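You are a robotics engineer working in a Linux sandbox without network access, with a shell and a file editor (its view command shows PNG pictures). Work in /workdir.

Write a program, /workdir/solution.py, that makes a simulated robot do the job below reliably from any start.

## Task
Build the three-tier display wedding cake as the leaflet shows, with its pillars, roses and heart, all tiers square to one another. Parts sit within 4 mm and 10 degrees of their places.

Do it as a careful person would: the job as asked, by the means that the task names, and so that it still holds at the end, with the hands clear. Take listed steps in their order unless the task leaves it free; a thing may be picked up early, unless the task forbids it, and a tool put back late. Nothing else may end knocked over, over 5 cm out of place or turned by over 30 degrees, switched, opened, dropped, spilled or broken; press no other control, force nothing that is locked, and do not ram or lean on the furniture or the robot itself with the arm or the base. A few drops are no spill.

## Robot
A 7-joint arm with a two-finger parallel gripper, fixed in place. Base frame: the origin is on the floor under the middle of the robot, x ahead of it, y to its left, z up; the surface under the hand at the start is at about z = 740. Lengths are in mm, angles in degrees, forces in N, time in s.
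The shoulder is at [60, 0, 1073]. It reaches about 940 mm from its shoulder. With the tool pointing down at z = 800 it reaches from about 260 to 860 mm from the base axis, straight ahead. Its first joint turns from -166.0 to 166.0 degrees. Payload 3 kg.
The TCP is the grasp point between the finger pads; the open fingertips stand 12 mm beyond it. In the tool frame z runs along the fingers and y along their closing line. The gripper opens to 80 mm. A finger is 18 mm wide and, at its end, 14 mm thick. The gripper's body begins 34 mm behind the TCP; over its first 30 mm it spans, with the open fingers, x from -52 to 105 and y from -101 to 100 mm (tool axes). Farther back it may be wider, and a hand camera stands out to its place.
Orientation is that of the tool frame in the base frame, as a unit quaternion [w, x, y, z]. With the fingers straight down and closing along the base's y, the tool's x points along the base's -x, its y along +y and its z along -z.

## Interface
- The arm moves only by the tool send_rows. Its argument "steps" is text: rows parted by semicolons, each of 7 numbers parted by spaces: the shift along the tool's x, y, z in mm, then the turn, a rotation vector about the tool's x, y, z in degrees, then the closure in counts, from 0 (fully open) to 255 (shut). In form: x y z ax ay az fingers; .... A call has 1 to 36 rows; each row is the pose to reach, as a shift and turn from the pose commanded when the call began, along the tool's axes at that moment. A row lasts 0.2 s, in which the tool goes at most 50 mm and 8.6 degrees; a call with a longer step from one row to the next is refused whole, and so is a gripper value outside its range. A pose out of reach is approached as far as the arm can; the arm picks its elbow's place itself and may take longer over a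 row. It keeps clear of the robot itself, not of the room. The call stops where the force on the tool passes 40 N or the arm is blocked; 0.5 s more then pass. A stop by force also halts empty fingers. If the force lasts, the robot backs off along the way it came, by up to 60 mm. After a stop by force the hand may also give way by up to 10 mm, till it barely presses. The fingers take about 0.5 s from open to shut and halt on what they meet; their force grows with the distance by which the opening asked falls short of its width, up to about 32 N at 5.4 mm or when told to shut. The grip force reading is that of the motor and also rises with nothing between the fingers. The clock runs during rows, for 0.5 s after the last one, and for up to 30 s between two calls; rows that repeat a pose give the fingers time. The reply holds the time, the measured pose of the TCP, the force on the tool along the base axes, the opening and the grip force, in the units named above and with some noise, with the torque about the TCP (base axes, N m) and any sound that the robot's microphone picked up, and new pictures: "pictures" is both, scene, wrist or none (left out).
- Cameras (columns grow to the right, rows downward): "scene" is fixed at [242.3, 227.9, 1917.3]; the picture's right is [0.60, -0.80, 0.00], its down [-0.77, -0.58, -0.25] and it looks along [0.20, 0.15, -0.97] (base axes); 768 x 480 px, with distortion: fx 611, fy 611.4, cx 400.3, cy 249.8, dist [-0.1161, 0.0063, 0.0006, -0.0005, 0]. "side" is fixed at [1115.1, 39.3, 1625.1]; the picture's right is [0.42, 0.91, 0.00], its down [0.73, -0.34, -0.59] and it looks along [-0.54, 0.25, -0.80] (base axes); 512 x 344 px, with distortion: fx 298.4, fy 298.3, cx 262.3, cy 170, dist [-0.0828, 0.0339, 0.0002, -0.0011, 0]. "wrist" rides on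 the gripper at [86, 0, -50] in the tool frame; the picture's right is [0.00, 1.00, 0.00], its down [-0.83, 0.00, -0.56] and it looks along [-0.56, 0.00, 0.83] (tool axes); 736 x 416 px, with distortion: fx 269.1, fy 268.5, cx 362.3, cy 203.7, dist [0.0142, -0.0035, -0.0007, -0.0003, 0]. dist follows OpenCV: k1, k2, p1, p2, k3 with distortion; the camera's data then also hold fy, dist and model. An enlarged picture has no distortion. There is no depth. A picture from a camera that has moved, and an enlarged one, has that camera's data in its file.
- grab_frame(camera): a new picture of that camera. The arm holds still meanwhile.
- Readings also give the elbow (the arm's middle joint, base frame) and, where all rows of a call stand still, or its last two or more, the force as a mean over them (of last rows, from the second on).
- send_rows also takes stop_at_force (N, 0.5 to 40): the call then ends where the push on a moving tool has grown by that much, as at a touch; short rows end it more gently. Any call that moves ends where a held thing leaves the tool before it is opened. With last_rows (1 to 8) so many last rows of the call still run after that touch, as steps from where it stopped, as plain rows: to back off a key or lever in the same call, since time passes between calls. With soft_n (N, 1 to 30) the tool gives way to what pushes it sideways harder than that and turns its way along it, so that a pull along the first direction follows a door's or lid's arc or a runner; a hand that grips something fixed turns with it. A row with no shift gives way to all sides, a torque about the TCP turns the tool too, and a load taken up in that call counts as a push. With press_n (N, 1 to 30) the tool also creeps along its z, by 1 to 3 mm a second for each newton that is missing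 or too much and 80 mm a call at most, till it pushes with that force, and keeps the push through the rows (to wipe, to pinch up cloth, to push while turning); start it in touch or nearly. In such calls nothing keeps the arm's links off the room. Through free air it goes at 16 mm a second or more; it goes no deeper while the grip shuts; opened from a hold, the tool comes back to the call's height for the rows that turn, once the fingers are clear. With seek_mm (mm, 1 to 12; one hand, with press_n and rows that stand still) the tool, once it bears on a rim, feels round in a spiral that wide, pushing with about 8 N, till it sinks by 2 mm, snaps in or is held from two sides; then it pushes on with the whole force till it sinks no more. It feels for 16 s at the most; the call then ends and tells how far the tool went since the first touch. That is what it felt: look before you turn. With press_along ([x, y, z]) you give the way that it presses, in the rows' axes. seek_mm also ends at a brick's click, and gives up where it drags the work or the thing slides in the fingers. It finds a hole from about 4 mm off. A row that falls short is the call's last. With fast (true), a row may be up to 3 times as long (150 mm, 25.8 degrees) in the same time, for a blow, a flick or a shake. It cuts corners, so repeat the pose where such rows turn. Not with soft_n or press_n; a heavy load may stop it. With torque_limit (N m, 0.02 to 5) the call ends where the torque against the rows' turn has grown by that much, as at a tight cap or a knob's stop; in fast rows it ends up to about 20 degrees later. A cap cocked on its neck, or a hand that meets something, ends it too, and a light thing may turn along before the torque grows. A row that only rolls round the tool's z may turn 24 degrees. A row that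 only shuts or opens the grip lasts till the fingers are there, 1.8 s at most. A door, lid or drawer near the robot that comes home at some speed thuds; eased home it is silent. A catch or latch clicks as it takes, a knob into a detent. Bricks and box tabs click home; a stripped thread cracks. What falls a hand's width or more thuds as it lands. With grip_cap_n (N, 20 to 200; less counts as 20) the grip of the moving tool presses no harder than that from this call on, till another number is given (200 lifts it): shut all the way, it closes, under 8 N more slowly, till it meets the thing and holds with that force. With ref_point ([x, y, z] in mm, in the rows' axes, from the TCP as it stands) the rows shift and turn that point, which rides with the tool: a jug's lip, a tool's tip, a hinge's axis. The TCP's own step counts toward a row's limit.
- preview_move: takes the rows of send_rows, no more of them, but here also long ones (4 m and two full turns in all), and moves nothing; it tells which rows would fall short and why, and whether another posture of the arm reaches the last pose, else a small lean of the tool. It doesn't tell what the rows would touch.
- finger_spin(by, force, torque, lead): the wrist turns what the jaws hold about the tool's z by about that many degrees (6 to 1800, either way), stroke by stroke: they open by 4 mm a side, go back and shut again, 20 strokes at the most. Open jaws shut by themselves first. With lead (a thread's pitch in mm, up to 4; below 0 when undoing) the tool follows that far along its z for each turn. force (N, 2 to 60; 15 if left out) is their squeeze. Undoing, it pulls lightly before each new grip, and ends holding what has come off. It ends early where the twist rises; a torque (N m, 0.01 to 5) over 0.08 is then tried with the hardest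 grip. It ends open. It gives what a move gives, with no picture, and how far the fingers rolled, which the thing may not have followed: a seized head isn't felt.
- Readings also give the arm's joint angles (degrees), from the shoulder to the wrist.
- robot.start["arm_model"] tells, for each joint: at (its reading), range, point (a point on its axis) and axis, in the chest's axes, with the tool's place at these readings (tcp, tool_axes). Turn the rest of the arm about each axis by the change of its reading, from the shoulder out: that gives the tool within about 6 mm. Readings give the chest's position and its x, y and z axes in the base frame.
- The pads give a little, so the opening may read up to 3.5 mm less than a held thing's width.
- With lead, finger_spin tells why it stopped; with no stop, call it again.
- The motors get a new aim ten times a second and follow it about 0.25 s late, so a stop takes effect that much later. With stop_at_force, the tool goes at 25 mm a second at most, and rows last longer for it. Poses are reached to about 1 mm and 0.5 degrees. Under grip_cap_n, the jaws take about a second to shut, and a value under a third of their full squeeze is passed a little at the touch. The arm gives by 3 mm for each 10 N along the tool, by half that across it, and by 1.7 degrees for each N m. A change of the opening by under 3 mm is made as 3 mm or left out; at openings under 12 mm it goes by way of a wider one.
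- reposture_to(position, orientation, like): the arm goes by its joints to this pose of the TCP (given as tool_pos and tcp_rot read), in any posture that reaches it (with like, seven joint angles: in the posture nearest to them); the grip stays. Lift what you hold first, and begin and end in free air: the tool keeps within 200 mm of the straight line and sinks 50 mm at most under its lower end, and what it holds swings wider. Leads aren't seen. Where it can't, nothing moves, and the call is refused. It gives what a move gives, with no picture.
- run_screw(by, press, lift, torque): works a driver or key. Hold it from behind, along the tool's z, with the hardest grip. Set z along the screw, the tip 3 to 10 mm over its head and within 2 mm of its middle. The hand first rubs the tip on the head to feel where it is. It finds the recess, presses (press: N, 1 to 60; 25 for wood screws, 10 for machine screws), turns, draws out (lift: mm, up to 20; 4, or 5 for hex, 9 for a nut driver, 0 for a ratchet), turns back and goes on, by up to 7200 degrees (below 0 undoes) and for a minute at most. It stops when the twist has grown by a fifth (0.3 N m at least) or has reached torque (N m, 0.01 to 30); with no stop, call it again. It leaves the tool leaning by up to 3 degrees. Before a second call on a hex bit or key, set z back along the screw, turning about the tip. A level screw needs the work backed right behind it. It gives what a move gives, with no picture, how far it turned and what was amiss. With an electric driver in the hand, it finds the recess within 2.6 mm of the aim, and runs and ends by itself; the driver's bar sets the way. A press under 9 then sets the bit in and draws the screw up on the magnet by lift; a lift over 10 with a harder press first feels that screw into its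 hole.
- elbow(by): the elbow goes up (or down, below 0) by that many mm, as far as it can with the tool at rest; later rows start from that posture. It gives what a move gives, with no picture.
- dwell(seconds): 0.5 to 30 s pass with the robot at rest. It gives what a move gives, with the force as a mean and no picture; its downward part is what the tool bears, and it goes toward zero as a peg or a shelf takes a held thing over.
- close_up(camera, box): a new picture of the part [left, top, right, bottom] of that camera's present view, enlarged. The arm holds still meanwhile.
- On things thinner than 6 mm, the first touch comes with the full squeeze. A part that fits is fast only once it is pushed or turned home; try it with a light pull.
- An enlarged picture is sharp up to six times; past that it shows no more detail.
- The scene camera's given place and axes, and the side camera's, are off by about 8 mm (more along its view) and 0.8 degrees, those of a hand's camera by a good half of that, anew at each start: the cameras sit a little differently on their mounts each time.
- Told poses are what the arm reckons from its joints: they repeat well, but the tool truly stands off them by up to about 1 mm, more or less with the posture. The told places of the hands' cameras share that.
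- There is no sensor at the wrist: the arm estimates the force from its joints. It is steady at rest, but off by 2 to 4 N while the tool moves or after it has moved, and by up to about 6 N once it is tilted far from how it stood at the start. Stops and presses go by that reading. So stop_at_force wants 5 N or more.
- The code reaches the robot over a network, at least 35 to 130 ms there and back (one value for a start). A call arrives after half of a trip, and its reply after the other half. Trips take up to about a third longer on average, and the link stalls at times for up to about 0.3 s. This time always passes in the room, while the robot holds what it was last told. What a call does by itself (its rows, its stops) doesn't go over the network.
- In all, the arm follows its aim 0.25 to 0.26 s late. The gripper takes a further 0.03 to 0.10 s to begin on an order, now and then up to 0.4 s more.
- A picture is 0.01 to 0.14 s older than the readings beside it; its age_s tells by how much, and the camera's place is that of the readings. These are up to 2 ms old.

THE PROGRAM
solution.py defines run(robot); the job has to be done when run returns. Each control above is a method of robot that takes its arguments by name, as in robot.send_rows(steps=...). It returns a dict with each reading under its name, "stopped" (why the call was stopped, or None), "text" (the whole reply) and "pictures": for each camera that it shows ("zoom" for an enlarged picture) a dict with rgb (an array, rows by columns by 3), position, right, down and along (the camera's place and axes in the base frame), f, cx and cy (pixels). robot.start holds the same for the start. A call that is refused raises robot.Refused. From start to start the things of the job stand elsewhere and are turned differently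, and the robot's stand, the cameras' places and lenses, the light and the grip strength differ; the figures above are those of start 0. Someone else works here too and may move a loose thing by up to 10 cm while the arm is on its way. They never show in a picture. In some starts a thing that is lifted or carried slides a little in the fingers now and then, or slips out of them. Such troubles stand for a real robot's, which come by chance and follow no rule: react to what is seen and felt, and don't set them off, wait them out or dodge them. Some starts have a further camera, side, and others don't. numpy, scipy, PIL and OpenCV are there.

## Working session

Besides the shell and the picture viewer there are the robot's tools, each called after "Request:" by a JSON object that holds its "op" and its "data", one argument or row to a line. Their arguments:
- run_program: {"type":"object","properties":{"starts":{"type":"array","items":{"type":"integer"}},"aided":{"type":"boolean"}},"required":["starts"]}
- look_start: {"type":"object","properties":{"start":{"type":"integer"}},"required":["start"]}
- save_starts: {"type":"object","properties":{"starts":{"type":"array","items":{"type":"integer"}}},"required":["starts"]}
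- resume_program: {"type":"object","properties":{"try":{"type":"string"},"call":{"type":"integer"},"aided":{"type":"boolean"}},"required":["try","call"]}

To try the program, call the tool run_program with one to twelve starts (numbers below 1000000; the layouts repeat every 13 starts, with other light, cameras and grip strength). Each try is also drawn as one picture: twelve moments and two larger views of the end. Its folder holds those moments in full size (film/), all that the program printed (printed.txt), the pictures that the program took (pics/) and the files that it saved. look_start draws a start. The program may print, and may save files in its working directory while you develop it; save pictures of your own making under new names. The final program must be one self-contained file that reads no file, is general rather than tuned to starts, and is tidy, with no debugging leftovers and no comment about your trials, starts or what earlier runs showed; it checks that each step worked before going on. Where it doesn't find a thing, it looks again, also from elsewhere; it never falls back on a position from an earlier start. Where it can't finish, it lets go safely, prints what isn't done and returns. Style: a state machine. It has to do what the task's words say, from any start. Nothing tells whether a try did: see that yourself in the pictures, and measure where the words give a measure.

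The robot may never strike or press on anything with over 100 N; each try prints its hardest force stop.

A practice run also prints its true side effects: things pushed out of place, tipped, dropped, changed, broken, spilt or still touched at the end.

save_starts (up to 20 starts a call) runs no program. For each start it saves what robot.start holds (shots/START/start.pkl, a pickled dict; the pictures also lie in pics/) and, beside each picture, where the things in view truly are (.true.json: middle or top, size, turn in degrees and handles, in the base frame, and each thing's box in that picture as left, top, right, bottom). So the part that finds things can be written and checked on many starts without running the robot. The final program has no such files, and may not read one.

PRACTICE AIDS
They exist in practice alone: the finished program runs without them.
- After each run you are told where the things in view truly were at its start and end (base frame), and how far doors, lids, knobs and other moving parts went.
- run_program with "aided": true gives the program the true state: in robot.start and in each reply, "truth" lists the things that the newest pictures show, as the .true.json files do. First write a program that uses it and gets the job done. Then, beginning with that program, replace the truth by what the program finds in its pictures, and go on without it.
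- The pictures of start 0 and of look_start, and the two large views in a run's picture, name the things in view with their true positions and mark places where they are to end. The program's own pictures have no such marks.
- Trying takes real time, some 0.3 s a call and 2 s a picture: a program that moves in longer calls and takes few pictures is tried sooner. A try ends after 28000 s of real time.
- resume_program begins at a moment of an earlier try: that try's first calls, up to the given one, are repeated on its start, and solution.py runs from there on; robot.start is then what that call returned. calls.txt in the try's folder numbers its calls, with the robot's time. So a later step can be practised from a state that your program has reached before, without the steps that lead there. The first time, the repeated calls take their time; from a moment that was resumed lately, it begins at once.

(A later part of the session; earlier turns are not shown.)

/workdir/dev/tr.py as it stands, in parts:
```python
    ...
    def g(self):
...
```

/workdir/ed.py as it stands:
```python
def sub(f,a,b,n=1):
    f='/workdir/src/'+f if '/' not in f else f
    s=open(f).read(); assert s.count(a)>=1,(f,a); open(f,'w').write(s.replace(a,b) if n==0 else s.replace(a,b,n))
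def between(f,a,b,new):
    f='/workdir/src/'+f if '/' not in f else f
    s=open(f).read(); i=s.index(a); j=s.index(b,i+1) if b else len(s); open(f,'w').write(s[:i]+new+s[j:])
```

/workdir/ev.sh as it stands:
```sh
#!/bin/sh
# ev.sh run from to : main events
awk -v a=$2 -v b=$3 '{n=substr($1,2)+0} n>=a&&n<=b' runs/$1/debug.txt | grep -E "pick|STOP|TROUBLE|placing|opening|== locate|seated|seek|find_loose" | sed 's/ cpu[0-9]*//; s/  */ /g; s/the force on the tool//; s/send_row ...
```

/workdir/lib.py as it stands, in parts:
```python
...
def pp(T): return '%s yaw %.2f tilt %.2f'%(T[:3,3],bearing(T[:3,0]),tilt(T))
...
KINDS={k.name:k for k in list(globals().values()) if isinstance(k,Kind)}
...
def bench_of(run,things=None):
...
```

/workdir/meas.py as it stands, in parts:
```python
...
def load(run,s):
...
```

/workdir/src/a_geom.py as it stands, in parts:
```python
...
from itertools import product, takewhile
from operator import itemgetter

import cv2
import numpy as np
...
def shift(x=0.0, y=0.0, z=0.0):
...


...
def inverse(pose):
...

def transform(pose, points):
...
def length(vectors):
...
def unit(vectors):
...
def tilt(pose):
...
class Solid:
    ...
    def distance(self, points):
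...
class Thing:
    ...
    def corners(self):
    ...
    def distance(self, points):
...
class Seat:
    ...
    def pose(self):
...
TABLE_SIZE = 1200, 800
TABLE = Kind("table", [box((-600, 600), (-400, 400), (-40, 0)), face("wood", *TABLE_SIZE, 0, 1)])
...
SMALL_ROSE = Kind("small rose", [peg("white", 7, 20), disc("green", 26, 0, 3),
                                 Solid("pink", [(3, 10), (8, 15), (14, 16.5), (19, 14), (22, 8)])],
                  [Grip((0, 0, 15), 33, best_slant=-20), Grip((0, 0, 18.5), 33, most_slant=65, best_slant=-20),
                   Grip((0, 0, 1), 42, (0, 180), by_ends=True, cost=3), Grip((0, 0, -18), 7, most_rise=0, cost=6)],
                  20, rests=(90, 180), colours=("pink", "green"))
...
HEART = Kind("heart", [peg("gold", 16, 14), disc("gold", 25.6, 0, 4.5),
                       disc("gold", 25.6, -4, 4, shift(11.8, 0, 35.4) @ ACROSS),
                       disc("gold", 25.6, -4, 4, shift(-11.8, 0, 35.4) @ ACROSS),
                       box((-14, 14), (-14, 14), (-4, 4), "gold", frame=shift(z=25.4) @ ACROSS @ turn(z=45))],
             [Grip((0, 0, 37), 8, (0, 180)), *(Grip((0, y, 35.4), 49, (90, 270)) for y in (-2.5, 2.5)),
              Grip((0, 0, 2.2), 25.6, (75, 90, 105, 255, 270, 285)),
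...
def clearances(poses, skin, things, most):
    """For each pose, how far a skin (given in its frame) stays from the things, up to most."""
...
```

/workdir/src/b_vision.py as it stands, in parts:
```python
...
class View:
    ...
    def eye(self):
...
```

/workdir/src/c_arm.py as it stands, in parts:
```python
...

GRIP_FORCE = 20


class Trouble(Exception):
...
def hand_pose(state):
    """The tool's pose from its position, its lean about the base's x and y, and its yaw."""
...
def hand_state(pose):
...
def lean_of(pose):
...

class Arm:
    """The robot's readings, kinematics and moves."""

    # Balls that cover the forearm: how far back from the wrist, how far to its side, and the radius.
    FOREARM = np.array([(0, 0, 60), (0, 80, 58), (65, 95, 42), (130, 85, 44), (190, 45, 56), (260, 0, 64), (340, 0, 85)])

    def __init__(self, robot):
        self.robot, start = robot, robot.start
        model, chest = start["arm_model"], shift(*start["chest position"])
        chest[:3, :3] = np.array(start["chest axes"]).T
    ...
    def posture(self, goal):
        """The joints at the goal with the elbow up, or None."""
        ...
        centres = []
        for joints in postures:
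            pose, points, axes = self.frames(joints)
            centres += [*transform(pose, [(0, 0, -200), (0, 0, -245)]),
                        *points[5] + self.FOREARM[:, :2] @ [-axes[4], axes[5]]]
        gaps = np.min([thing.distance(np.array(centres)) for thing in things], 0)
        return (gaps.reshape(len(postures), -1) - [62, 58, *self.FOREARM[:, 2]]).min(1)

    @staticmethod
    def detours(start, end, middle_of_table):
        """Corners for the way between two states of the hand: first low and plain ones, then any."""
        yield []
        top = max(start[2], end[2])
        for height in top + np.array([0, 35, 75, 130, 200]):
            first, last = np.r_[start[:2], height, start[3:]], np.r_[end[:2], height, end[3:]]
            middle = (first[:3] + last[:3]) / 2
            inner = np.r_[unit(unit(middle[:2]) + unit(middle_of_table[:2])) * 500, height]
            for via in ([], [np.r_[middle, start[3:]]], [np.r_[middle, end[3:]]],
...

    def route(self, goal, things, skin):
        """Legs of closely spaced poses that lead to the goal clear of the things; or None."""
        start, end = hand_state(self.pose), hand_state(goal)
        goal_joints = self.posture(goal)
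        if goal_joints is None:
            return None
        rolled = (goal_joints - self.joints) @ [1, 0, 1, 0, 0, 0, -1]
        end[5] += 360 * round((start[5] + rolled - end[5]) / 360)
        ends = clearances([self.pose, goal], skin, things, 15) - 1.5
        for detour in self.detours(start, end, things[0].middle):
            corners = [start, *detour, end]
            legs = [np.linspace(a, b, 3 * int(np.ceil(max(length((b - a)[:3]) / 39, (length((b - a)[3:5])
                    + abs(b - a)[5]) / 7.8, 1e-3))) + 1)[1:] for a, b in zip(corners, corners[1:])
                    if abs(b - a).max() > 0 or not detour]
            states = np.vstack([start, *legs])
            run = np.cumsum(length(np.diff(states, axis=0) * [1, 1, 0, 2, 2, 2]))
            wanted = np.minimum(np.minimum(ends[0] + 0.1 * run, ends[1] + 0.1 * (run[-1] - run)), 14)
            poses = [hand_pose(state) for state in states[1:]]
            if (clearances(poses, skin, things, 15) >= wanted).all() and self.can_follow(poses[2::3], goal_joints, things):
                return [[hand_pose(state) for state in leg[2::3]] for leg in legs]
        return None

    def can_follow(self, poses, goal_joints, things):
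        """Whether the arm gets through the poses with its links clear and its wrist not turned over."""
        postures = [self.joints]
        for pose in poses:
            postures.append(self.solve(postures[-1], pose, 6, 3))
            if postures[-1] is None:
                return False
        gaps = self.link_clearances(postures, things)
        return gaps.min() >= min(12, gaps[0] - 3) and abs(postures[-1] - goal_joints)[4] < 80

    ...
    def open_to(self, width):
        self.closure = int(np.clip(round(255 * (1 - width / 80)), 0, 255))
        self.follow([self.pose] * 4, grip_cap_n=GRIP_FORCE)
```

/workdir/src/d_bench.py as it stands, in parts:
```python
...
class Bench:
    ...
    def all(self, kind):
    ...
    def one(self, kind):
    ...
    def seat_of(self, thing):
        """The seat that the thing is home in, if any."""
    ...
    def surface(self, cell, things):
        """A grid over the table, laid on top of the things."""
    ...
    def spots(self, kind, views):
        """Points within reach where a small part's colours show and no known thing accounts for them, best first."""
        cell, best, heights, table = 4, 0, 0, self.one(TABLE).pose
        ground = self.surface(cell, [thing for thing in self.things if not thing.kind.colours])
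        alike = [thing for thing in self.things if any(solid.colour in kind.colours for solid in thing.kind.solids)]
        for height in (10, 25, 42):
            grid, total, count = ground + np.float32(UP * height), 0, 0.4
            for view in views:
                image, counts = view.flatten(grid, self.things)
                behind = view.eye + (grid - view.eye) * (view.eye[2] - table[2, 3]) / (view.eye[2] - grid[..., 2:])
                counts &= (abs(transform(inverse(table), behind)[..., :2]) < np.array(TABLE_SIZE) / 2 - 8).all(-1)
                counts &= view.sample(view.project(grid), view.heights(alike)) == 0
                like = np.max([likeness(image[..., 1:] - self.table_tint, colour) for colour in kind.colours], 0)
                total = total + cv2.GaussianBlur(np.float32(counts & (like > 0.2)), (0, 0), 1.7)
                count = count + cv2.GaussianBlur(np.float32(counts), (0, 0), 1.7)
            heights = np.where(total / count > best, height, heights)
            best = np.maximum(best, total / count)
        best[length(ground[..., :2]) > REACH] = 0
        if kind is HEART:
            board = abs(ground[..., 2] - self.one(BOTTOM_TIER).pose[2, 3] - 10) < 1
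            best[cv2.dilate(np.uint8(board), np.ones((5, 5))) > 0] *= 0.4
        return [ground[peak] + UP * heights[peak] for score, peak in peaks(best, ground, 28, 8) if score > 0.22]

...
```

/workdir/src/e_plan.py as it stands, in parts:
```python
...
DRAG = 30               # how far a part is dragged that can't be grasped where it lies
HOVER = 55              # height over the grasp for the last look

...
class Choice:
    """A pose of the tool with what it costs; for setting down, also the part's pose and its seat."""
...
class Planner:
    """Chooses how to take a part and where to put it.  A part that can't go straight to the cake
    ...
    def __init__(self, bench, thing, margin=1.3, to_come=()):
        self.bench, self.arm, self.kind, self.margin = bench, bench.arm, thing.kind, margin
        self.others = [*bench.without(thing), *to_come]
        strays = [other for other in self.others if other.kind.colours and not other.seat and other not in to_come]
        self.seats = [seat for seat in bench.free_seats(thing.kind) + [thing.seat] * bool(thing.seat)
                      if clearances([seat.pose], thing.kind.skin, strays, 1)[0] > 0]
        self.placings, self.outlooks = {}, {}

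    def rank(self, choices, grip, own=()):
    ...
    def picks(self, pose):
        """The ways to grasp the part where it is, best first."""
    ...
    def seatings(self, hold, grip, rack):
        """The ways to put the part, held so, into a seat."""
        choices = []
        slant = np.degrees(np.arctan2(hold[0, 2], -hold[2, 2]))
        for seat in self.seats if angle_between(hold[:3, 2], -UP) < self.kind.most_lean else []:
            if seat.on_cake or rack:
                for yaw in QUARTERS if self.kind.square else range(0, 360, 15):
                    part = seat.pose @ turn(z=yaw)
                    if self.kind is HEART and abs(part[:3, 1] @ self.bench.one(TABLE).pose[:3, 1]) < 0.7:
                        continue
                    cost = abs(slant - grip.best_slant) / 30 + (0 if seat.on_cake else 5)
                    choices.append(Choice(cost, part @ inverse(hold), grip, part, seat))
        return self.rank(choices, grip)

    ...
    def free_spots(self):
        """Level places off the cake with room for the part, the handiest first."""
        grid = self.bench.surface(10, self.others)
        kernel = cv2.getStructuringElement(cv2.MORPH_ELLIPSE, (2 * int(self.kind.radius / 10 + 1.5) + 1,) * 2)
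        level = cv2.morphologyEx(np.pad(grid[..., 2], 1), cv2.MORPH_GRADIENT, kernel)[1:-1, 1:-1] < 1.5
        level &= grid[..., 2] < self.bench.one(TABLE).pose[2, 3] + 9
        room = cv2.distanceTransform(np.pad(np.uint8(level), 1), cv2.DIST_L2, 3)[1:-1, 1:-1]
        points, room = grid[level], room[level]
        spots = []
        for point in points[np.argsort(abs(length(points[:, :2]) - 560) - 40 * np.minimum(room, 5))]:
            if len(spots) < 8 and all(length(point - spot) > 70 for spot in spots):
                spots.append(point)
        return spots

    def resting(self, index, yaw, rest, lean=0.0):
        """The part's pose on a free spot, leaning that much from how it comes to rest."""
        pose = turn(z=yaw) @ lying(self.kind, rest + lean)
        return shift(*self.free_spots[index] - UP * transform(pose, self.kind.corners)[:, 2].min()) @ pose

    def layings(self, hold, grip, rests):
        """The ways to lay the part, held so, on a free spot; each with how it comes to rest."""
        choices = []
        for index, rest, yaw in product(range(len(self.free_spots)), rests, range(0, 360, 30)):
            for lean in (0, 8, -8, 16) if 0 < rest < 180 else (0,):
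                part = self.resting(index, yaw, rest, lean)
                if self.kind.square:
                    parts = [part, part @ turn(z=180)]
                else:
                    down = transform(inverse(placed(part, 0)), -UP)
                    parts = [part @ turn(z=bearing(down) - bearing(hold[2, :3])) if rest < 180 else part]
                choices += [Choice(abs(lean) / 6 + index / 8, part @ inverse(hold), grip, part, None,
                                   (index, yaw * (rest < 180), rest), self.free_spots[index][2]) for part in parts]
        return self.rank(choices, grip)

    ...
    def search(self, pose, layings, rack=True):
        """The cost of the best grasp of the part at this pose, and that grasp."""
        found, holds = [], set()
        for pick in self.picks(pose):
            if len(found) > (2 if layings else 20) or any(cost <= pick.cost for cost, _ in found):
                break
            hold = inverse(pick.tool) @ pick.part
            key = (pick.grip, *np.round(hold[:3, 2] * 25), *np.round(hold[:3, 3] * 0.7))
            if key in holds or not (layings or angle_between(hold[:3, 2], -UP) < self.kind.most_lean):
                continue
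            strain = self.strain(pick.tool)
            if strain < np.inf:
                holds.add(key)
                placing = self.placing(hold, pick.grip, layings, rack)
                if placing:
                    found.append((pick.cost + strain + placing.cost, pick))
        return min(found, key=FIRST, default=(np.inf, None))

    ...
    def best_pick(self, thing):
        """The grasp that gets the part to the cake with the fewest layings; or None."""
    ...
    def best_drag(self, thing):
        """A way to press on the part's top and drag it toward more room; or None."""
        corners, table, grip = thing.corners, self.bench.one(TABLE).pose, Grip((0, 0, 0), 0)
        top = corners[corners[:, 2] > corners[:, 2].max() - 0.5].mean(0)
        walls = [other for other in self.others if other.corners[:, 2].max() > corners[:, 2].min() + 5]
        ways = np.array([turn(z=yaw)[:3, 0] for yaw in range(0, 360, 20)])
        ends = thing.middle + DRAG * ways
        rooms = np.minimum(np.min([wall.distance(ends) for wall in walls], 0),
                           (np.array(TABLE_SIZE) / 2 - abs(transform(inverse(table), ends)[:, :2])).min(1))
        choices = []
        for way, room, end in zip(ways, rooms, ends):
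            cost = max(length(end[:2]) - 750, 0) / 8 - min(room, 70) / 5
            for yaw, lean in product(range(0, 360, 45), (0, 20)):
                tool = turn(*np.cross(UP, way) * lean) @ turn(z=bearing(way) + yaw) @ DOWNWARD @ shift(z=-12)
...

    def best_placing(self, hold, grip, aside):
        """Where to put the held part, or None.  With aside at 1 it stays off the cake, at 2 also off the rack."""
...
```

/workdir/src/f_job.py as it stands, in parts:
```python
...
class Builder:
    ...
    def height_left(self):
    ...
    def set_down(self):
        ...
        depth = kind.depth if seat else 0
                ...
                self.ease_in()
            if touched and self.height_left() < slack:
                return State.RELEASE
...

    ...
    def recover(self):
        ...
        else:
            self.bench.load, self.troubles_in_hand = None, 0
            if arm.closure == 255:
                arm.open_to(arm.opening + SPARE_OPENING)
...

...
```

```bash
cd /workdir && cat > t.py <<'EOF'
from ed import *
between('c_arm.py','    @staticmethod\n    def detours','    def can_follow','''    def route(self, goal, things, skin):
        """Legs of closely spaced poses that lead to the goal clear of the things; or None."""
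        start, end, table = hand_state(self.pose), hand_state(goal), things[0].pose
        goal_joints = self.posture(goal)
        if goal_joints is None:
            return None
        rolled = (goal_joints - self.joints) @ [1, 0, 1, 0, 0, 0, -1]
        end[5] += 360 * round((start[5] + rolled - end[5]) / 360)
        ends = clearances([self.pose, goal], skin, things, 15) - 1.5
        ways = (legs_through([start, *corners, end]) for corners in detours(start, end, table))
        if self.closure == SHUT:
            ways = sorted([*ways, *(legs_through([start, *corners, end]) for corners in low_detours(start, end, table))],
                          key=lambda legs: exposure(np.vstack(legs), table))
        for legs in ways:
            states = np.vstack(legs)
            run = np.cumsum(length(np.diff(states, axis=0, prepend=[start]) * [1, 1, 0, 2, 2, 2]))
            wanted = np.minimum(np.minimum(ends[0] + 0.1 * run, ends[1] + 0.1 * (run[-1] - run)), 14)
            if (all((clearances([hand_pose(state) for state in states[::step]], skin, things, 15) >= wanted[::step]).all()
                    for step in (9, 1)) and self.can_follow(map(hand_pose, states[2::3]), goal_joints, things)):
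                return [[hand_pose(state) for state in leg[2::3]] for leg in legs]
        return None

''')
sub('c_arm.py','''class Arm:
''','''def legs_through(corners):
    """The hand's states from corner to corner, three to a row."""
    rows = [int(np.ceil(max(length(way[:3]) / 39, (length(way[3:5]) + abs(way[5])) / 7.8))) for way in np.diff(corners, axis=0)]
    rows[-1] += not any(rows)
    return [np.linspace(a, b, 3 * count + 1)[1:] for a, b, count in zip(corners, corners[1:], rows) if count]


def detours(start, end, table):
    """Corners for the way between two states of the hand: first low and plain ones, then any."""
    yield []
    top = max(start[2], end[2])
    for height in top + np.array([0, 35, 75, 130, 200]):
        first, last = np.r_[start[:2], height, start[3:]], np.r_[end[:2], height, end[3:]]
        middle = (first[:3] + last[:3]) / 2
        inner = np.r_[unit(unit(middle[:2]) + unit(table[:2, 3])) * 500, height]
        for via in ([], [np.r_[middle, start[3:]]], [np.r_[middle, end[3:]]],
                    [np.r_[inner, 0, 0, start[5]], np.r_[inner, 0, 0, end[5]]]):
            yield [first, *via, last]
    draw = np.random.default_rng(0).uniform
    for extra in range(60):
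        height = top + draw(0, 60 + 4 * extra)
        first, last = (np.r_[state[:2], draw(state[2], min(height, state[2] + 200)), state[3:]] for state in (start, end))
        yield [first, *(np.r_[unit(state[:2]) * draw(430, max(430, length(state[:2]))), height,
                              state[3:5] * draw(), state[5]] for state in (start, end)), last]


def low_detours(start, end, table):
    """Corners for ways that keep a load low for a stretch and bend away from the table's front."""
    draw = np.random.default_rng(0).uniform
    for _ in range(400):
        first, last = (state + np.eye(6)[2] * max(draw(-most / 2, most), 0) for state, most in ((start, 120), (end, 70)))
        goes, turns = np.sort(np.clip(draw(-0.2, 1.2, (2, 2)), 0, 1))
        inward = max(draw(-60, 200), 0) * table[:2, 1]
        yield [first, *(np.r_[start[:2] + go * (end - start)[:2] + inward, state[2], start[3:] + share * (end - start)[3:]]
                        for state, go, share in zip((first, last), goes, turns)), last]


def exposure(states, table):
    """How much a way puts a load at risk: a part that falls from high up or near an edge may be lost."""
    local = transform(inverse(table), states[:, :3])
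    inside = np.maximum((np.array(TABLE_SIZE) / 2 - abs(local[:, :2])).min(1), 0)
    return (np.exp(-inside / (20 + 0.5 * local[:, 2])) + local[:, 2] / 2000).sum()


class Arm:
''')
sub('c_arm.py','GRIP_FORCE = 20\n','GRIP_FORCE = 20\nSHUT = 255\n')
sub('c_arm.py','int(np.clip(round(255 * (1 - width / 80)), 0, 255))','int(np.clip(round(SHUT * (1 - width / 80)), 0, SHUT))')
sub('f_job.py','arm.closure == 255','arm.closure == SHUT')
sub('f_job.py','if touched and self.height_left() < slack:','if (touched or not seat) and self.height_left() < slack:')
EOF
python3 t.py; cat > t2.py <<'EOF'
from lib import *
import lib
run=sys.argv[1]
LOG=pickle.load(open(f'runs/{run}/log.pkl','rb')); V=LOG['views']
b=bench_of(run); arm=b.arm
real=low_detours
for i,e in enumerate(V[:-1]):
    if e['tag']=='lift' and V[i+1]['tag']=='set_down':
        prev=V[i-1]['things']; now=e['things']
        gone=[(n,P) for n,P in prev if not any(n==m and abs(P-Q).max()<3 for m,Q in now)]
        gone=min(gone,key=lambda g:length(g[1][:3,3]-e['tool'][:3,3]))
        k=KINDS[gone[0]]; hold=inverse(e['tool'])@shift(z=k.depth+20)@gone[1]
        b.things=[Thing(KINDS[n],P) for n,P in now]; b.load=Thing(k,hold); arm.pose=e['tool']; arm.joints=e['joints']; arm.opening=e['opening']
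        out=[]
        for c in (0,255):
            arm.closure=c; t=time.time(); legs=arm.route(V[i+1]['tool'],b.things,b.hand_skin); t=time.time()-t
            if legs is None: out.append('none'); continue
            S=np.array([hand_state(p) for l in legs for p in l+l[-1:]]); T=b.things[0].pose
            L=transform(inverse(T),S[:,:3])
            out.append('rows %2d expo %5.1f zmax %3.0f dmin %3.0f t %.1f'%(len(S),exposure(S,T),L[:,2].max(),L[:,1].min()+400,t))
        print('%-12s'%k.name,' | '.join(out))
EOF
python3 t2.py 022_start57; python3 t2.py 022_start39
```

```text
small rose   rows 27 expo   4.6 zmax 155 dmin 183 t 0.2 | rows 33 expo   3.6 zmax 104 dmin 183 t 2.7
small rose   rows 19 expo   5.0 zmax 163 dmin 111 t 0.2 | rows 26 expo   3.5 zmax 128 dmin 111 t 1.4
small rose   rows  9 expo   1.9 zmax 127 dmin 105 t 0.1 | rows 11 expo   1.9 zmax 127 dmin 105 t 0.5
small rose   rows 14 expo   3.3 zmax 164 dmin 102 t 0.1 | rows 15 expo   2.3 zmax 129 dmin 102 t 0.8
small rose   rows 27 expo   4.3 zmax 161 dmin 161 t 0.1 | rows 29 expo   3.7 zmax 150 dmin 161 t 2.0
long pillar  rows 18 expo   4.8 zmax 206 dmin 172 t 0.1 | rows 21 expo   4.0 zmax 204 dmin 172 t 0.7
long pillar  rows 13 expo   2.3 zmax 207 dmin 300 t 0.1 | rows 12 expo   1.4 zmax 172 dmin 311 t 0.1
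long pillar  rows 12 expo   3.2 zmax 211 dmin 172 t 0.2 | rows 10 expo   1.9 zmax 176 dmin 172 t 0.2
long pillar  rows 25 expo   5.9 zmax 208 dmin 214 t 0.1 | rows 15 expo   1.6 zmax 173 dmin 309 t 0.1
large plate  rows 17 expo   3.1 zmax 180 dmin 242 t 0.1 | rows 18 expo   2.1 zmax 180 dmin 242 t 0.5
middle tier  rows 18 expo   7.1 zmax 261 dmin 135 t 0.1 | rows 18 expo   3.4 zmax 226 dmin 171 t 0.4
large rose   rows 16 expo   5.4 zmax 244 dmin 172 t 0.1 | rows 15 expo   3.8 zmax 244 dmin 172 t 0.7
short pillar rows 15 expo   4.7 zmax 272 dmin 240 t 0.1 | rows 18 expo   2.8 zmax 272 dmin 266 t 0.2
short pillar rows 14 expo   4.9 zmax 271 dmin 201 t 0.1 | rows 16 expo   3.7 zmax 271 dmin 201 t 0.2
short pillar rows 19 expo   8.3 zmax 348 dmin 201 t 0.1 | rows 24 expo   4.8 zmax 274 dmin 201 t 0.9
short pillar rows 20 expo   7.7 zmax 347 dmin 230 t 0.2 | rows 16 expo   3.2 zmax 272 dmin 230 t 0.2
small plate  rows 20 expo   9.9 zmax 286 dmin 102 t 0.1 | rows 26 expo   4.3 zmax 286 dmin 135 t 0.3
top tier     rows 16 expo   4.5 zmax 315 dmin 241 t 0.1 | rows 15 expo   3.4 zmax 315 dmin 241 t 0.2
heart        rows 16 expo   7.5 zmax 350 dmin 171 t 0.1 | rows 20 expo   4.6 zmax 350 dmin 206 t 0.3
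small rose   rows 35 expo  16.6 zmax  98 dmin  26 t 0.1 | rows 46 expo  12.6 zmax 117 dmin  26 t 1.5
small rose   rows 29 expo  10.4 zmax  98 dmin  25 t 0.2 | rows 24 expo   6.9 zmax 157 dmin  25 t 2.8
small rose   rows 17 expo   6.1 zmax  80 dmin  48 t 0.1 | rows 20 expo   4.8 zmax  80 dmin  48 t 0.9
small rose   rows  9 expo   1.9 zmax 129 dmin 109 t 0.0 | rows 11 expo   1.8 zmax 129 dmin 125 t 0.5
small rose   rows 26 expo  12.0 zmax 130 dmin  20 t 0.0 | rows 39 expo   8.2 zmax 133 dmin  20 t 0.6
small rose   rows  3 expo   0.6 zmax  43 dmin  54 t 0.0 | rows  3 expo   0.6 zmax  43 dmin  54 t 0.1
small rose   rows 13 expo   6.5 zmax  54 dmin  24 t 0.0 | rows 27 expo   6.5 zmax  80 dmin  23 t 0.7
small rose   rows 39 expo  13.2 zmax 163 dmin  29 t 0.1 | rows 41 expo   8.9 zmax 148 dmin  29 t 2.5
small rose   rows 40 expo  16.0 zmax 162 dmin  53 t 0.2 | rows 33 expo   8.9 zmax 162 dmin  53 t 4.4
long pillar  rows 15 expo   3.0 zmax 209 dmin 299 t 0.1 | rows 14 expo   1.8 zmax 174 dmin 314 t 0.2
long pillar  rows 14 expo   3.6 zmax 208 dmin 175 t 0.2 | rows 16 expo   2.3 zmax 173 dmin 175 t 0.6
long pillar  rows 16 expo   4.1 zmax 209 dmin 174 t 0.1 | rows 21 expo   3.7 zmax 197 dmin 174 t 1.5
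long pillar  rows 15 expo   3.2 zmax 248 dmin 304 t 0.2 | rows 14 expo   1.5 zmax 173 dmin 314 t 0.2
large plate  rows 20 expo   4.5 zmax 214 dmin 245 t 0.1 | rows 20 expo   2.8 zmax 182 dmin 245 t 1.0
middle tier  rows 14 expo   5.3 zmax 227 dmin 124 t 0.1 | rows 15 expo   2.9 zmax 227 dmin 156 t 0.3
large rose   rows 15 expo   5.1 zmax 243 dmin 171 t 0.1 | rows 18 expo   4.0 zmax 243 dmin 171 t 1.0
short pillar rows 16 expo   5.1 zmax 272 dmin 234 t 0.1 | rows 18 expo   2.9 zmax 272 dmin 260 t 0.2
short pillar rows 14 expo   4.8 zmax 271 dmin 204 t 0.1 | rows 15 expo   3.7 zmax 271 dmin 204 t 0.3
short pillar rows 22 expo  10.4 zmax 272 dmin 114 t 0.1 | rows 23 expo   4.6 zmax 272 dmin 204 t 1.0
short pillar rows 25 expo  11.9 zmax 309 dmin 114 t 0.2 | rows 15 expo   2.8 zmax 274 dmin 271 t 0.3
small plate  rows 22 expo  10.1 zmax 318 dmin 139 t 0.1 | rows 27 expo   4.8 zmax 290 dmin 139 t 0.9
top tier     rows 15 expo   4.3 zmax 315 dmin 244 t 0.1 | rows 16 expo   3.5 zmax 315 dmin 244 t 0.4
heart        rows 16 expo   7.4 zmax 350 dmin 175 t 0.1 | rows 16 expo   4.7 zmax 350 dmin 207 t 0.4
```

```bash
cd /workdir && cat > t.py <<'EOF'
from ed import *
sub('c_arm.py','''def exposure(states, table):
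    """How much a way puts a load at risk: a part that falls from high up or near an edge may be lost."""
    local = transform(inverse(table), states[:, :3])
    inside = np.maximum((np.array(TABLE_SIZE) / 2 - abs(local[:, :2])).min(1), 0)
    return (np.exp(-inside / (20 + 0.5 * local[:, 2])) + local[:, 2] / 2000).sum()
''','''def inside(points, table):
    """How far points are from the table's nearest edge; below 0 beyond it."""
    return (np.array(TABLE_SIZE) / 2 - abs(transform(inverse(table), points)[..., :2])).min(-1)


def exposure(states, table):
    """How much a way puts a load at risk: a part that falls from high up or near an edge may be lost."""
    heights = np.maximum(states[:, 2] - table[2, 3], 0)
    return (np.exp(-np.maximum(inside(states[:, :3], table), 0) / (20 + heights / 2)) + heights / 2000).sum()
''')
sub('e_plan.py','''        rooms = np.minimum(np.min([wall.distance(ends) for wall in walls], 0),
                           (np.array(TABLE_SIZE) / 2 - abs(transform(inverse(table), ends)[:, :2])).min(1))
''','''        rooms = np.minimum(np.min([wall.distance(ends) for wall in walls], 0), inside(ends, table))
''')
sub('d_bench.py','''counts &= (abs(transform(inverse(table), behind)[..., :2]) < np.array(TABLE_SIZE) / 2 - 8).all(-1)''','''counts &= inside(behind, table) > 8''')
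between('e_plan.py','        grid = self.bench.surface(10, self.others)','    def resting','''        grid, table = self.bench.surface(10, self.others), self.bench.one(TABLE).pose
        kernel = cv2.getStructuringElement(cv2.MORPH_ELLIPSE, (2 * int(self.kind.radius / 10 + 1.5) + 1,) * 2)
        level = cv2.morphologyEx(np.pad(grid[..., 2], 1), cv2.MORPH_GRADIENT, kernel)[1:-1, 1:-1] < 1.5
        level &= (grid[..., 2] < table[2, 3] + 9) & (inside(grid, table) > self.kind.radius + 20)
        room = cv2.distanceTransform(np.pad(np.uint8(level), 1), cv2.DIST_L2, 3)[1:-1, 1:-1]
        points, room = grid[level], room[level]
        costs = abs(length(points[:, :2]) - 560) - 40 * np.minimum(room, 5) - 3 * np.minimum(inside(points, table), 130)
        spots = []
        for point in points[np.argsort(costs)]:
            if len(spots) < 10 and all(length(point - spot) > 70 for spot in spots):
                spots.append(point)
        return spots

''')
sub('e_plan.py','''        choices = []
        for index, rest, yaw in product(range(len(self.free_spots)), rests, range(0, 360, 30)):
''','''        choices, edges = [], [inside(spot, self.bench.one(TABLE).pose) for spot in self.free_spots]
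        for index, rest, yaw in product(range(len(self.free_spots)), rests, range(0, 360, 30)):
''')
sub('e_plan.py','''                choices += [Choice(abs(lean) / 6 + index / 8, part @ inverse(hold), grip, part, None,
''','''                cost = abs(lean) / 6 + index / 10 + max(120 - edges[index], 0) / 25
                choices += [Choice(cost, part @ inverse(hold), grip, part, None,
''')
EOF
python3 t.py; cat > t3.py <<'EOF'
from lib import *
for run in sys.argv[1:]:
    LOG=pickle.load(open(f'runs/{run}/log.pkl','rb')); V=LOG['views']
    e=[e for e in V if e['tag']=='locate'][0]
    b=bench_of(run,[(n,P,None) for n,P in e['things']])
    for t in b.things:
        if t.kind.colours: t.seat=b.seat_of(t)
    T=b.things[0].pose
    first=True
    for t in b.things:
        if t.kind.colours and not t.seat and t.kind is not HEART:
            t0=time.time(); P=Planner(b,t)
            if first: print(run,[tuple(int(x) for x in (transform(inverse(T),s)[:2]+(0,400))) for s in P.free_spots]); first=False
            pk=P.best_pick(t)
            if pk is None: print('   none',pp(t.pose)); continue
            pl=Planner(b,t,0.2).best_placing(inverse(pk.tool)@pk.part,pk.grip,0)
            print('   tilt %3.0f'%tilt(t.pose),pk.grip.point,'lean %.0f cost %.1f'%(lean_of(pk.tool),pk.cost),'->',('seat '+pl.seat.holder.kind.name) if pl.seat else ('rest %d edge %.0f r %.0f'%(pl.rest[2],inside(pl.part[:3,3],T),length(pl.part[:2,3]))),'lean %.0f cost %.1f'%(lean_of(pl.tool),pl.cost),'t %.1f'%(time.time()-t0))
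EOF
python3 t3.py 022_start52 021_start40 021_start41 022_start56 022_start57 022_start58 022_start59 022_start60 017_start48 015_start49 021_start50 017_start51
```

```text
Still running in the background as job /tmp/bash_jobs.1000/8b72d3b39a4c (pid 7947).
```

```bash
cat /tmp/bash_jobs.1000/8b72d3b39a4c/stdout /tmp/bash_jobs.1000/8b72d3b39a4c/stderr; top -bn1 | head -12
```

```text
top - 07:42:02 up  5:48,  0 users,  load average: 1.23, 1.16, 0.96
Tasks: 82 total, 2 running, 80 sleep, 0 d-sleep, 0 stopped, 0 zombie
%Cpu(s): 52.4 us,  0.0 sy,  0.0 ni, 45.2 id,  0.0 wa,  0.0 hi,  0.0 si,  2.4 st 
MiB Mem :   3984.7 total,   3377.2 free,    500.3 used,    354.2 buff/cache     
MiB Swap:      0.0 total,      0.0 free,      0.0 used.   3484.4 avail Mem 

  PID USER      PR  NI    VIRT    RES    SHR S  %CPU  %MEM     TIME+ COMMAND
 7952 agent     20   0  548424 181892  55648 R  99.0   4.5  11:08.43 python3.13
  444 root      20   0    5544   1072    956 S   4.9   0.0   0:02.96 memfd:sea+
    1 root      10 -10   66648  14292  10072 S   0.0   0.4   1:48.63 process_a+
    2 root      20   0       0      0      0 S   0.0   0.0   0:00.01 kthreadd
    3 root      20   0       0      0      0 S   0.0   0.0   0:00.00 pool_work+
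```

```bash
kill -- -$(cat /tmp/bash_jobs.1000/8b72d3b39a4c/pid); cd /workdir; export OMP_NUM_THREADS=1; (timeout 280 python3 -u t3.py 022_start52 021_start40 021_start41 022_start56 022_start57 022_start58 > v/a.txt 2>&1 &) ; timeout 280 python3 -u t3.py 022_start59 022_start60 017_start48 015_start49 021_start50 017_start51; cat v/a.txt
```

```text
022_start59 [(-499, 99), (270, 260), (339, 189), (430, 190), (-130, 439), (-9, 439), (-500, 170), (-200, 450), (-70, 479), (-269, 439)]
   tilt  89 (0, 0, 18.5) lean 29 cost 2.4 -> seat bottom tier lean 60 cost 2.8 t 1.3
   tilt  90 (0, 0, 15) lean 15 cost 1.7 -> rest 90 edge 169 r 728 lean 15 cost 2.9 t 11.6
022_start60 [(-499, 99), (240, 280), (-149, 429), (-60, 429), (-489, 169), (9, 439), (-219, 439), (139, 260), (-289, 429), (-99, 489)]
   tilt  90 (0, 0, 18.5) lean 30 cost 2.2 -> seat bottom tier lean 60 cost 2.9 t 1.4
   tilt 178 (0, 0, -18) lean 46 cost 7.3 -> rest 90 edge 360 r 742 lean 29 cost 7.7 t 22.1
017_start48 [(250, 230), (330, 190), (190, 270), (-500, 100), (-149, 429), (-19, 440), (-220, 440), (-89, 469), (-490, 170), (190, 190)]
   tilt 179 (0, 0, 15) lean 24 cost 5.0 -> rest 90 edge 330 r 758 lean 49 cost 9.0 t 27.8
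   tilt  90 (0, 0, 15) lean 15 cost 2.3 -> rest 90 edge 231 r 580 lean 15 cost 3.9 t 8.3
015_start49 [(-500, 99), (-130, 89), (-20, 90), (-510, 170), (-159, 439), (-239, 439), (90, 80), (-69, 449), (-309, 429), (0, 440)]
022_start52 [(230, 260), (-469, 169), (-169, 419), (-240, 410), (-70, 440), (10, 440), (150, 100), (-309, 419), (-379, 409), (-129, 479)]
   tilt  75 (0, 0, 1) lean 20 cost 5.1 -> rest 90 edge 260 r 711 lean 14 cost 3.9 t 28.8
   tilt  88 (0, 0, 15) lean 12 cost 2.0 -> rest 90 edge 380 r 813 lean 10 cost 3.1 t 56.4
   tilt 179 (0, 0, -18) lean 60 cost 8.4 -> rest 90 edge 130 r 688 lean 14 cost 7.5 t 49.5
021_start40 [(-499, 99), (-500, 169), (-129, 429), (210, 270), (-199, 439), (-59, 440), (20, 440), (-270, 430), (-500, 240), (89, 429)]
   tilt  89 (0, 0, 18.5) lean 29 cost 1.7 -> seat bottom tier lean 60 cost 2.8 t 0.9
   tilt  10 (0, 0, 18.5) lean 0 cost 0.2 -> seat bottom tier lean 10 cost 0.6 t 2.4
   tilt  15 (0, 0, 18.5) lean 15 cost 0.6 -> seat bottom tier lean 0 cost 0.7 t 2.1
   tilt 179 (0, 0, 15) lean 59 cost 4.3 -> rest 90 edge 370 r 766 lean 22 cost 4.6 t 19.0
021_start41 [(-500, 100), (100, 90), (219, 259), (30, 99), (-489, 169), (339, 139), (-40, 90), (-150, 429), (-500, 240), (-119, 90)]
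   tilt  87 (0, 0, 18.5) lean 27 cost 1.7 -> seat bottom tier lean 60 cost 2.9 t 1.4
022_start56 [(-9, 69), (-500, 100), (60, 69), (330, 170), (259, 260), (190, 230), (-459, 160), (-159, 440), (-149, 59), (-229, 429)]
   tilt 179 (0, 0, 15) lean 59 cost 4.7 -> rest 90 edge 61 r 555 lean 14 cost 11.1 t 53.6
   tilt 178 (0, 0, -18) lean 56 cost 8.0 -> rest 90 edge 169 r 765 lean 19 cost 8.7 t 33.7
022_start57 [(219, 239), (-499, 99), (-190, 410), (-499, 169), (-260, 420), (-60, 440), (10, 440), (-129, 449), (-489, 239), (189, 309)]
   tilt 179 (0, 0, -18) lean 29 cost 6.9 -> rest 90 edge 341 r 732 lean 44 cost 7.8 t 23.5
022_start58 [(360, 170), (230, 230), (300, 210), (429, 159), (20, 459), (-160, 439), (-49, 469), (-499, 99), (-229, 430), (-119, 500)]
```

```bash
cd /workdir; export OMP_NUM_THREADS=1; cat > t4.py <<'EOF'
from lib import *
import cProfile,pstats
run=sys.argv[1]
LOG=pickle.load(open(f'runs/{run}/log.pkl','rb')); V=LOG['views']
e=[e for e in V if e['tag']=='locate'][0]
b=bench_of(run,[(n,P,None) for n,P in e['things']])
for t in b.things:
    if t.kind.colours: t.seat=b.seat_of(t)
for t in b.things:
    if t.kind is SMALL_ROSE and not t.seat:
        P=Planner(b,t); print(pp(t.pose),flush=True)
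        pk=P.picks(t.pose); print(len(pk),[(p.grip.point,round(p.cost,1),round(lean_of(p.tool))) for p in pk[:6]],flush=True)
        pr=cProfile.Profile(); pr.enable()
        for L in (0,1):
            t0=time.time(); r=P.search(t.pose,L,tilt(t.pose)>20); print(L,r[0],time.time()-t0,len(P.outlooks),sum(v<np.inf for v in P.outlooks.values()),len(P.placings),flush=True)
            if r[1]: break
        pr.disable(); pstats.Stats(pr).sort_stats('cumtime').print_stats(14)
EOF
timeout 500 python3 -u t4.py 022_start58 | cut -c1-150 | grep -v '^$'
```

```text
[269.09 593.49 753.25] yaw -64.19 tilt 73.30
5 [((0, 0, 15), np.float64(3.5), 7), ((0, 0, 15), np.float64(3.5), 12), ((0, 0, 15), np.float64(3.6), 12), ((0, 0, 15), np.float64(3.7), 12), ((0, 0, 
0 inf 0.18905138969421387 0 0 0
1 6.069843052268877 6.433596134185791 5 5 72
         4538905 function calls (4538499 primitive calls) in 6.623 seconds
   Ordered by: cumulative time
   List reduced from 218 to 14 due to restriction <14>
   ncalls  tottime  percall  cumtime  percall filename:lineno(function)
      7/2    0.015    0.002    6.622    3.311 <string>:1529(search)
    136/3    0.009    0.000    6.204    2.068 <string>:1506(placing)
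   292/24    0.000    0.000    5.672    0.236 <string>:1523(outlook)
      354    0.006    0.000    3.221    0.009 <string>:1429(strain)
      100    0.026    0.000    2.725    0.027 <string>:1410(rank)
      343    0.549    0.002    2.659    0.008 <string>:355(clearances)
      708    0.005    0.000    1.988    0.003 <string>:810(posture)
      708    0.179    0.000    1.786    0.003 <string>:795(solve)
       69    0.045    0.001    1.545    0.022 <string>:1455(seatings)
    28166    0.911    0.000    1.369    0.000 <string>:131(distance)
        7    0.056    0.008    1.352    0.193 <string>:1437(picks)
     6935    0.379    0.000    1.048    0.000 <string>:784(frames)
   127242    0.753    0.000    0.769    0.000 <string>:48(transform)
    76237    0.155    0.000    0.764    0.000 <string>:30(turn)
[202.9  523.38 756.78] yaw -31.93 tilt 89.16
13 [((0, 0, 15), np.float64(1.8), 16), ((0, 0, 15), np.float64(1.9), 16), ((0, 0, 15), np.float64(2.2), 11), ((0, 0, 15), np.float64(2.4), 16), ((0, 0
0 inf 0.14932966232299805 0 0 0
1 4.997562529285737 4.758445739746094 9 4 38
         3285743 function calls (3285553 primitive calls) in 4.908 seconds
   Ordered by: cumulative time
   List reduced from 218 to 14 due to restriction <14>
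   ncalls  tottime  percall  cumtime  percall filename:lineno(function)
     11/2    0.022    0.002    4.908    2.454 <string>:1529(search)
     40/3    0.006    0.000    4.579    1.526 <string>:1506(placing)
   179/35    0.000    0.000    4.033    0.115 <string>:1523(outlook)
       82    0.031    0.000    2.563    0.031 <string>:1410(rank)
      208    0.397    0.002    2.070    0.010 <string>:355(clearances)
       11    0.089    0.008    1.919    0.174 <string>:1437(picks)
      199    0.004    0.000    1.644    0.008 <string>:1429(strain)
      398    0.003    0.000    1.169    0.003 <string>:810(posture)
      398    0.104    0.000    1.045    0.003 <string>:795(solve)
    13233    0.652    0.000    0.997    0.000 <string>:131(distance)
       35    0.023    0.001    0.798    0.023 <string>:1455(seatings)
    31643    0.134    0.000    0.763    0.000 <string>:67(angle_between)
    25089    0.009    0.000    0.614    0.000 <string>:707(lean_of)
    25146    0.014    0.000    0.607    0.000 <string>:75(tilt)
```

```bash
cd /workdir; export OMP_NUM_THREADS=1; (timeout 300 python3 -u t4.py 022_start52 | cut -c1-150 | grep -E '^[0-9\[]' > v/a.txt &); timeout 300 python3 -u t4.py 015_start49 | cut -c1-150 | grep -E '^[0-9\[]'; cat v/a.txt
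```

```text
[ 84.32 658.74 762.36] yaw 152.21 tilt 178.43
560 [((0, 0, 15), np.float64(2.3), 2), ((0, 0, 15), np.float64(2.3), 2), ((0, 0, 15), np.float64(2.3), 2), ((0, 0, 15), np.float64(2.3), 2), ((0, 0, 1
0 inf 0.39911746978759766 0 0 0
1 inf 30.566768884658813 57 0 53
```

```bash
cd /workdir; export OMP_NUM_THREADS=1; cat v/a.txt; cat > t5.py <<'EOF'
from lib import *
run=sys.argv[1]
LOG=pickle.load(open(f'runs/{run}/log.pkl','rb')); V=LOG['views']
e=[e for e in V if e['tag']=='locate'][0]
b=bench_of(run,[(n,P,None) for n,P in e['things']])
for t in b.things:
    if t.kind.colours: t.seat=b.seat_of(t)
print([(t.kind.name,t.pose[:3,3].round()) for t in b.things if not t.kind.colours])
t=[t for t in b.things if t.kind is SMALL_ROSE and not t.seat][0]
P=Planner(b,t); print(len(P.seats)); T=b.things[0].pose
for i,s in enumerate(P.free_spots):
    print(transform(inverse(T),s)[:2].round()+(0,400),int(length(s[:2])),[ '%.0f'%P.search(P.resting(i,y,90),0)[0] for y in range(0,360,30)],flush=True)
print({k[0]:v for k,v in P.outlooks.items()})
EOF
timeout 300 python3 -u t5.py 015_start49; grep -c . runs/015_start49/debug.txt; ./ev.sh 015_start49 50 200 | head -20
```

```text
[('table', array([637., 544., 740.])), ('walls', array([637., 544., 740.])), ('bottom tier', array([520., 442., 740.])), ('leaflet', array([877., 392., 740.])), ('rack', array([295., 627., 739.])), ('large plate', array([835., 191., 748.])), ('middle tier', array([596., 223., 748.])), ('small plate', array([696.,  93., 748.])), ('top tier', array([722., 291., 747.])), ('mat', array([728., 188., 740.]))]
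5
[-500.  100.] 688 ['6', '5', 'inf', 'inf', 'inf', 'inf', 'inf', 'inf', '6', '7', 'inf', '8']
[-130.   90.] 528 ['inf', 'inf', 'inf', 'inf', 'inf', 'inf', 'inf', '5', 'inf', '8', 'inf', 'inf']
[-20.  90.] 527 ['inf', 'inf', 'inf', 'inf', 'inf', 'inf', '4', '7', '7', '4', 'inf', 'inf']
[-510.  170.] 750 ['inf', 'inf', 'inf', 'inf', 'inf', 'inf', 'inf', 'inf', 'inf', '7', 'inf', '8']
[-160.  440.] 880 ['inf', 'inf', 'inf', 'inf', 'inf', 'inf', 'inf', 'inf', 'inf', 'inf', 'inf', 'inf']
[-240.  440.] 892 ['inf', 'inf', 'inf', 'inf', 'inf', 'inf', 'inf', 'inf', 'inf', 'inf', 'inf', 'inf']
[90. 80.] 538 ['inf', 'inf', 'inf', 'inf', 'inf', 'inf', '4', 'inf', '5', 'inf', 'inf', 'inf']
[-70. 450.] 885 ['inf', 'inf', 'inf', 'inf', 'inf', 'inf', 'inf', 'inf', 'inf', 'inf', 'inf', 'inf']
[-310.  430.] 898 ['inf', 'inf', 'inf', 'inf', 'inf', 'inf', 'inf', 'inf', 'inf', 'inf', 'inf', 'inf']
[  0. 440.] 877 ['inf', 'inf', 'inf', 'inf', 'inf', 'inf', 'inf', 'inf', 'inf', 'inf', 'inf', 'inf']
{}
958
[55 v20] pick [ 85.1 658.9 758.0 24.0 -40.3 -147.6] cost 5.2 grip (0, 0, 15)
[66 v21] opening 31.9 hold [ 2.2 0.2 -3.5] [-0.7 -0.0 0.7 ]
[69 v22] placing [ 54.2 655.7 757.8 -14.2 24.7 -148.5] cost 9.7 None
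[77 v24] STOP  row 5:  touch [54.5, 656.4, 758.1] [0.2, 0.6, -0.6]
[88 v27] find_loose small rose,  [[ 65.6 657.9 756.1] yaw -156.0 tilt 81.1, 0.7, 0.9]
[88 v27] == locate <small rose [210.8 569.5 771.4] yaw -35.4 tilt 0.7>
[88 v27] pick [210.6 569.5 789.9 -0.0 -0.7 58.1 ] cost 0.1 grip (0, 0, 18.5)
[95 v28] opening 32.2 hold [ 0.1 -0.0 18.3] [-0. 0. -1.]
[99 v29] placing [572.8 491.1 832.6 -0.1 -0.5 43.0] cost 0.7 seat(bottom tier,(0, 72, 74))
[107 v31] STOP  row 17:  touch [573.2, 492.1, 831.9] [0.1, 1.5, -0.1]
[110 v32] seated [ 0.2 0.5 -0.2] 0.1
[110 v32] == locate <small rose [262.1 531.3 771.5] yaw -35.0 tilt 0.2>
[110 v32] pick [262.1 531.3 790.0 4.5 -1.8 69.7] cost 0.1 grip (0, 0, 18.5)
[121 v33] opening 31.3 hold [ 1.5 -0.1 17.7 ] [-0.0 0.0 -1. ]
[124 v34] placing [467.5 392.7 832.5 3.7 -3.6 43.0] cost 0.6 seat(bottom tier,(0, -72, 74))
[132 v36] STOP  row 14:  touch [467.7, 393.8, 831.5] [0.1, 0.5, 0.8]
[135 v37] seated [-0.1 0.3 -0.1] 0.1
[135 v37] == locate <small rose [313.8 493.4 771.6] yaw -35.9 tilt 0.4>
[135 v37] pick [313.9 493.5 790.1 -0.3 0.2 33.6] cost 0.1 grip (0, 0, 18.5)
[146 v38] opening 31.6 hold [ 0.0 -0. 18.3] [-0. 0. -1.]
```

```bash
cd /workdir && cat > t.py <<'EOF'
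from ed import *
between('e_plan.py','        costs = abs(length(points[:, :2]) - 560)','    def resting','''        radii, spots = length(points[:, :2]), []
        handy = abs(radii - 560) - 40 * np.minimum(room, 5)
        safe = handy + 3 * np.maximum(radii - 720, 0) - 3 * np.minimum(inside(points, table), 130)
        for costs, count in ((safe, 6), (handy, 11)):
            for point in points[np.argsort(costs)]:
                if len(spots) < count and all(length(point - spot) > 60 for spot in spots):
                    spots.append(point)
        return spots

''')
sub('e_plan.py','"""Level places off the cake with room for the part, the handiest first."""','"""Level places off the cake with room for the part: some well inside the table, then the handiest."""')
sub('e_plan.py','cost = abs(lean) / 6 + index / 10 + max(120 - edges[index], 0) / 25','cost = abs(lean) / 6 + index / 15 + max(120 - edges[index], 0) / 25')
sub('e_plan.py','''        self.placings, self.outlooks = {}, {}
''','''        self.placings, self.outlooks, self.deadline = {}, {}, process_time() + THINKING_TIME
''')
sub('e_plan.py','''            if len(found) > (2 if layings else 20) or any(cost <= pick.cost for cost, _ in found):
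                break
''','''            if len(found) > (2 if layings else 20) or any(cost <= pick.cost for cost, _ in found):
                break
            if process_time() > self.deadline:
                break
''')
sub('e_plan.py','''HOVER = 55 ''','''THINKING_TIME = 200     # seconds, at most, for one plan
HOVER = 55 ''')
sub('a_geom.py','from operator import itemgetter\n','from operator import itemgetter\nfrom time import process_time\n')
EOF
python3 t.py; export OMP_NUM_THREADS=1; (timeout 560 python3 -u t3.py 022_start52 021_start40 021_start41 022_start56 022_start57 022_start58 > v/a.txt 2>&1 &) ; timeout 560 python3 -u t3.py 015_start49 022_start59 022_start60 017_start48  021_start50 017_start51 | grep -v '\[(' ; while pgrep -f t3.py >/dev/null; do sleep 2; done; cat v/a.txt | grep -v '\[('
```

```text
   tilt 178 (0, 0, 15) lean 46 cost 4.7 -> rest 90 edge 50 r 498 lean 29 cost 12.0 t 21.5
   tilt  89 (0, 0, 18.5) lean 29 cost 2.4 -> seat bottom tier lean 60 cost 2.8 t 1.1
   tilt  90 (0, 0, 15) lean 15 cost 1.7 -> rest 90 edge 181 r 701 lean 15 cost 2.9 t 9.5
   tilt  90 (0, 0, 18.5) lean 30 cost 2.2 -> seat bottom tier lean 60 cost 2.9 t 1.3
   tilt 178 (0, 0, -18) lean 46 cost 7.3 -> rest 90 edge 370 r 716 lean 29 cost 8.1 t 17.5
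   tilt 179 (0, 0, 15) lean 24 cost 5.0 -> rest 90 edge 200 r 586 lean 49 cost 9.4 t 14.6
   tilt  90 (0, 0, 15) lean 15 cost 2.3 -> rest 90 edge 231 r 581 lean 15 cost 4.0 t 7.2
   tilt   9 (0, 0, 18.5) lean 1 cost 0.1 -> seat bottom tier lean 10 cost 0.6 t 2.2
   tilt  89 (0, 0, 18.5) lean 29 cost 2.3 -> seat bottom tier lean 60 cost 2.8 t 0.9
   tilt 139 (0, 0, 15) lean 9 cost 1.3 -> rest 90 edge 269 r 724 lean 24 cost 6.0 t 13.7
   tilt  89 (0, 0, 18.5) lean 29 cost 1.8 -> seat bottom tier lean 60 cost 2.8 t 1.4
   tilt   3 (0, 0, 18.5) lean 3 cost 0.3 -> seat bottom tier lean 0 cost 0.7 t 2.2
   tilt 118 (0, 0, 15) lean 12 cost 2.8 -> rest 90 edge 271 r 721 lean 40 cost 4.4 t 13.3
[348.03 345.71 754.14] yaw 130.17 tilt 75.35
0 inf 0.13846731185913086 0 0 0
1    tilt  88 (0, 0, 15) lean 12 cost 2.0 -> rest 90 edge 380 r 813 lean 10 cost 3.6 t 22.8
   tilt 179 (0, 0, -18) lean 24 cost 6.6 -> rest 90 edge 49 r 581 lean 57 cost 11.3 t 8.5
   tilt  89 (0, 0, 18.5) lean 29 cost 1.7 -> seat bottom tier lean 60 cost 2.8 t 0.8
   tilt  10 (0, 0, 18.5) lean 0 cost 0.2 -> seat bottom tier lean 10 cost 0.6 t 2.3
   tilt  15 (0, 0, 18.5) lean 15 cost 0.6 -> seat bottom tier lean 0 cost 0.7 t 2.0
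   tilt 179 (0, 0, 15) lean 59 cost 4.3 -> rest 90 edge 370 r 766 lean 22 cost 4.9 t 20.2
   tilt  87 (0, 0, 18.5) lean 27 cost 1.7 -> seat bottom tier lean 60 cost 2.9 t 1.2
   tilt 179 (0, 0, 15) lean 44 cost 3.5 -> rest 90 edge 49 r 645 lean 37 cost 11.3 t 12.5
   tilt 178 (0, 0, -18) lean 27 cost 6.7 -> rest 90 edge 169 r 765 lean 49 cost 10.1 t 10.5
   tilt 179 (0, 0, -18) lean 29 cost 6.9 -> rest 90 edge 360 r 729 lean 44 cost 6.8 t 21.0
   tilt  73 (0, 0, 15) lean 12 cost 3.5 -> rest 90 edge 170 r 576 lean 5 cost 2.5 t 7.5
   tilt  89 (0, 0, 15) lean 16 cost 1.8 -> rest 90 edge 160 r 605 lean 15 cost 3.1 t 7.0
```

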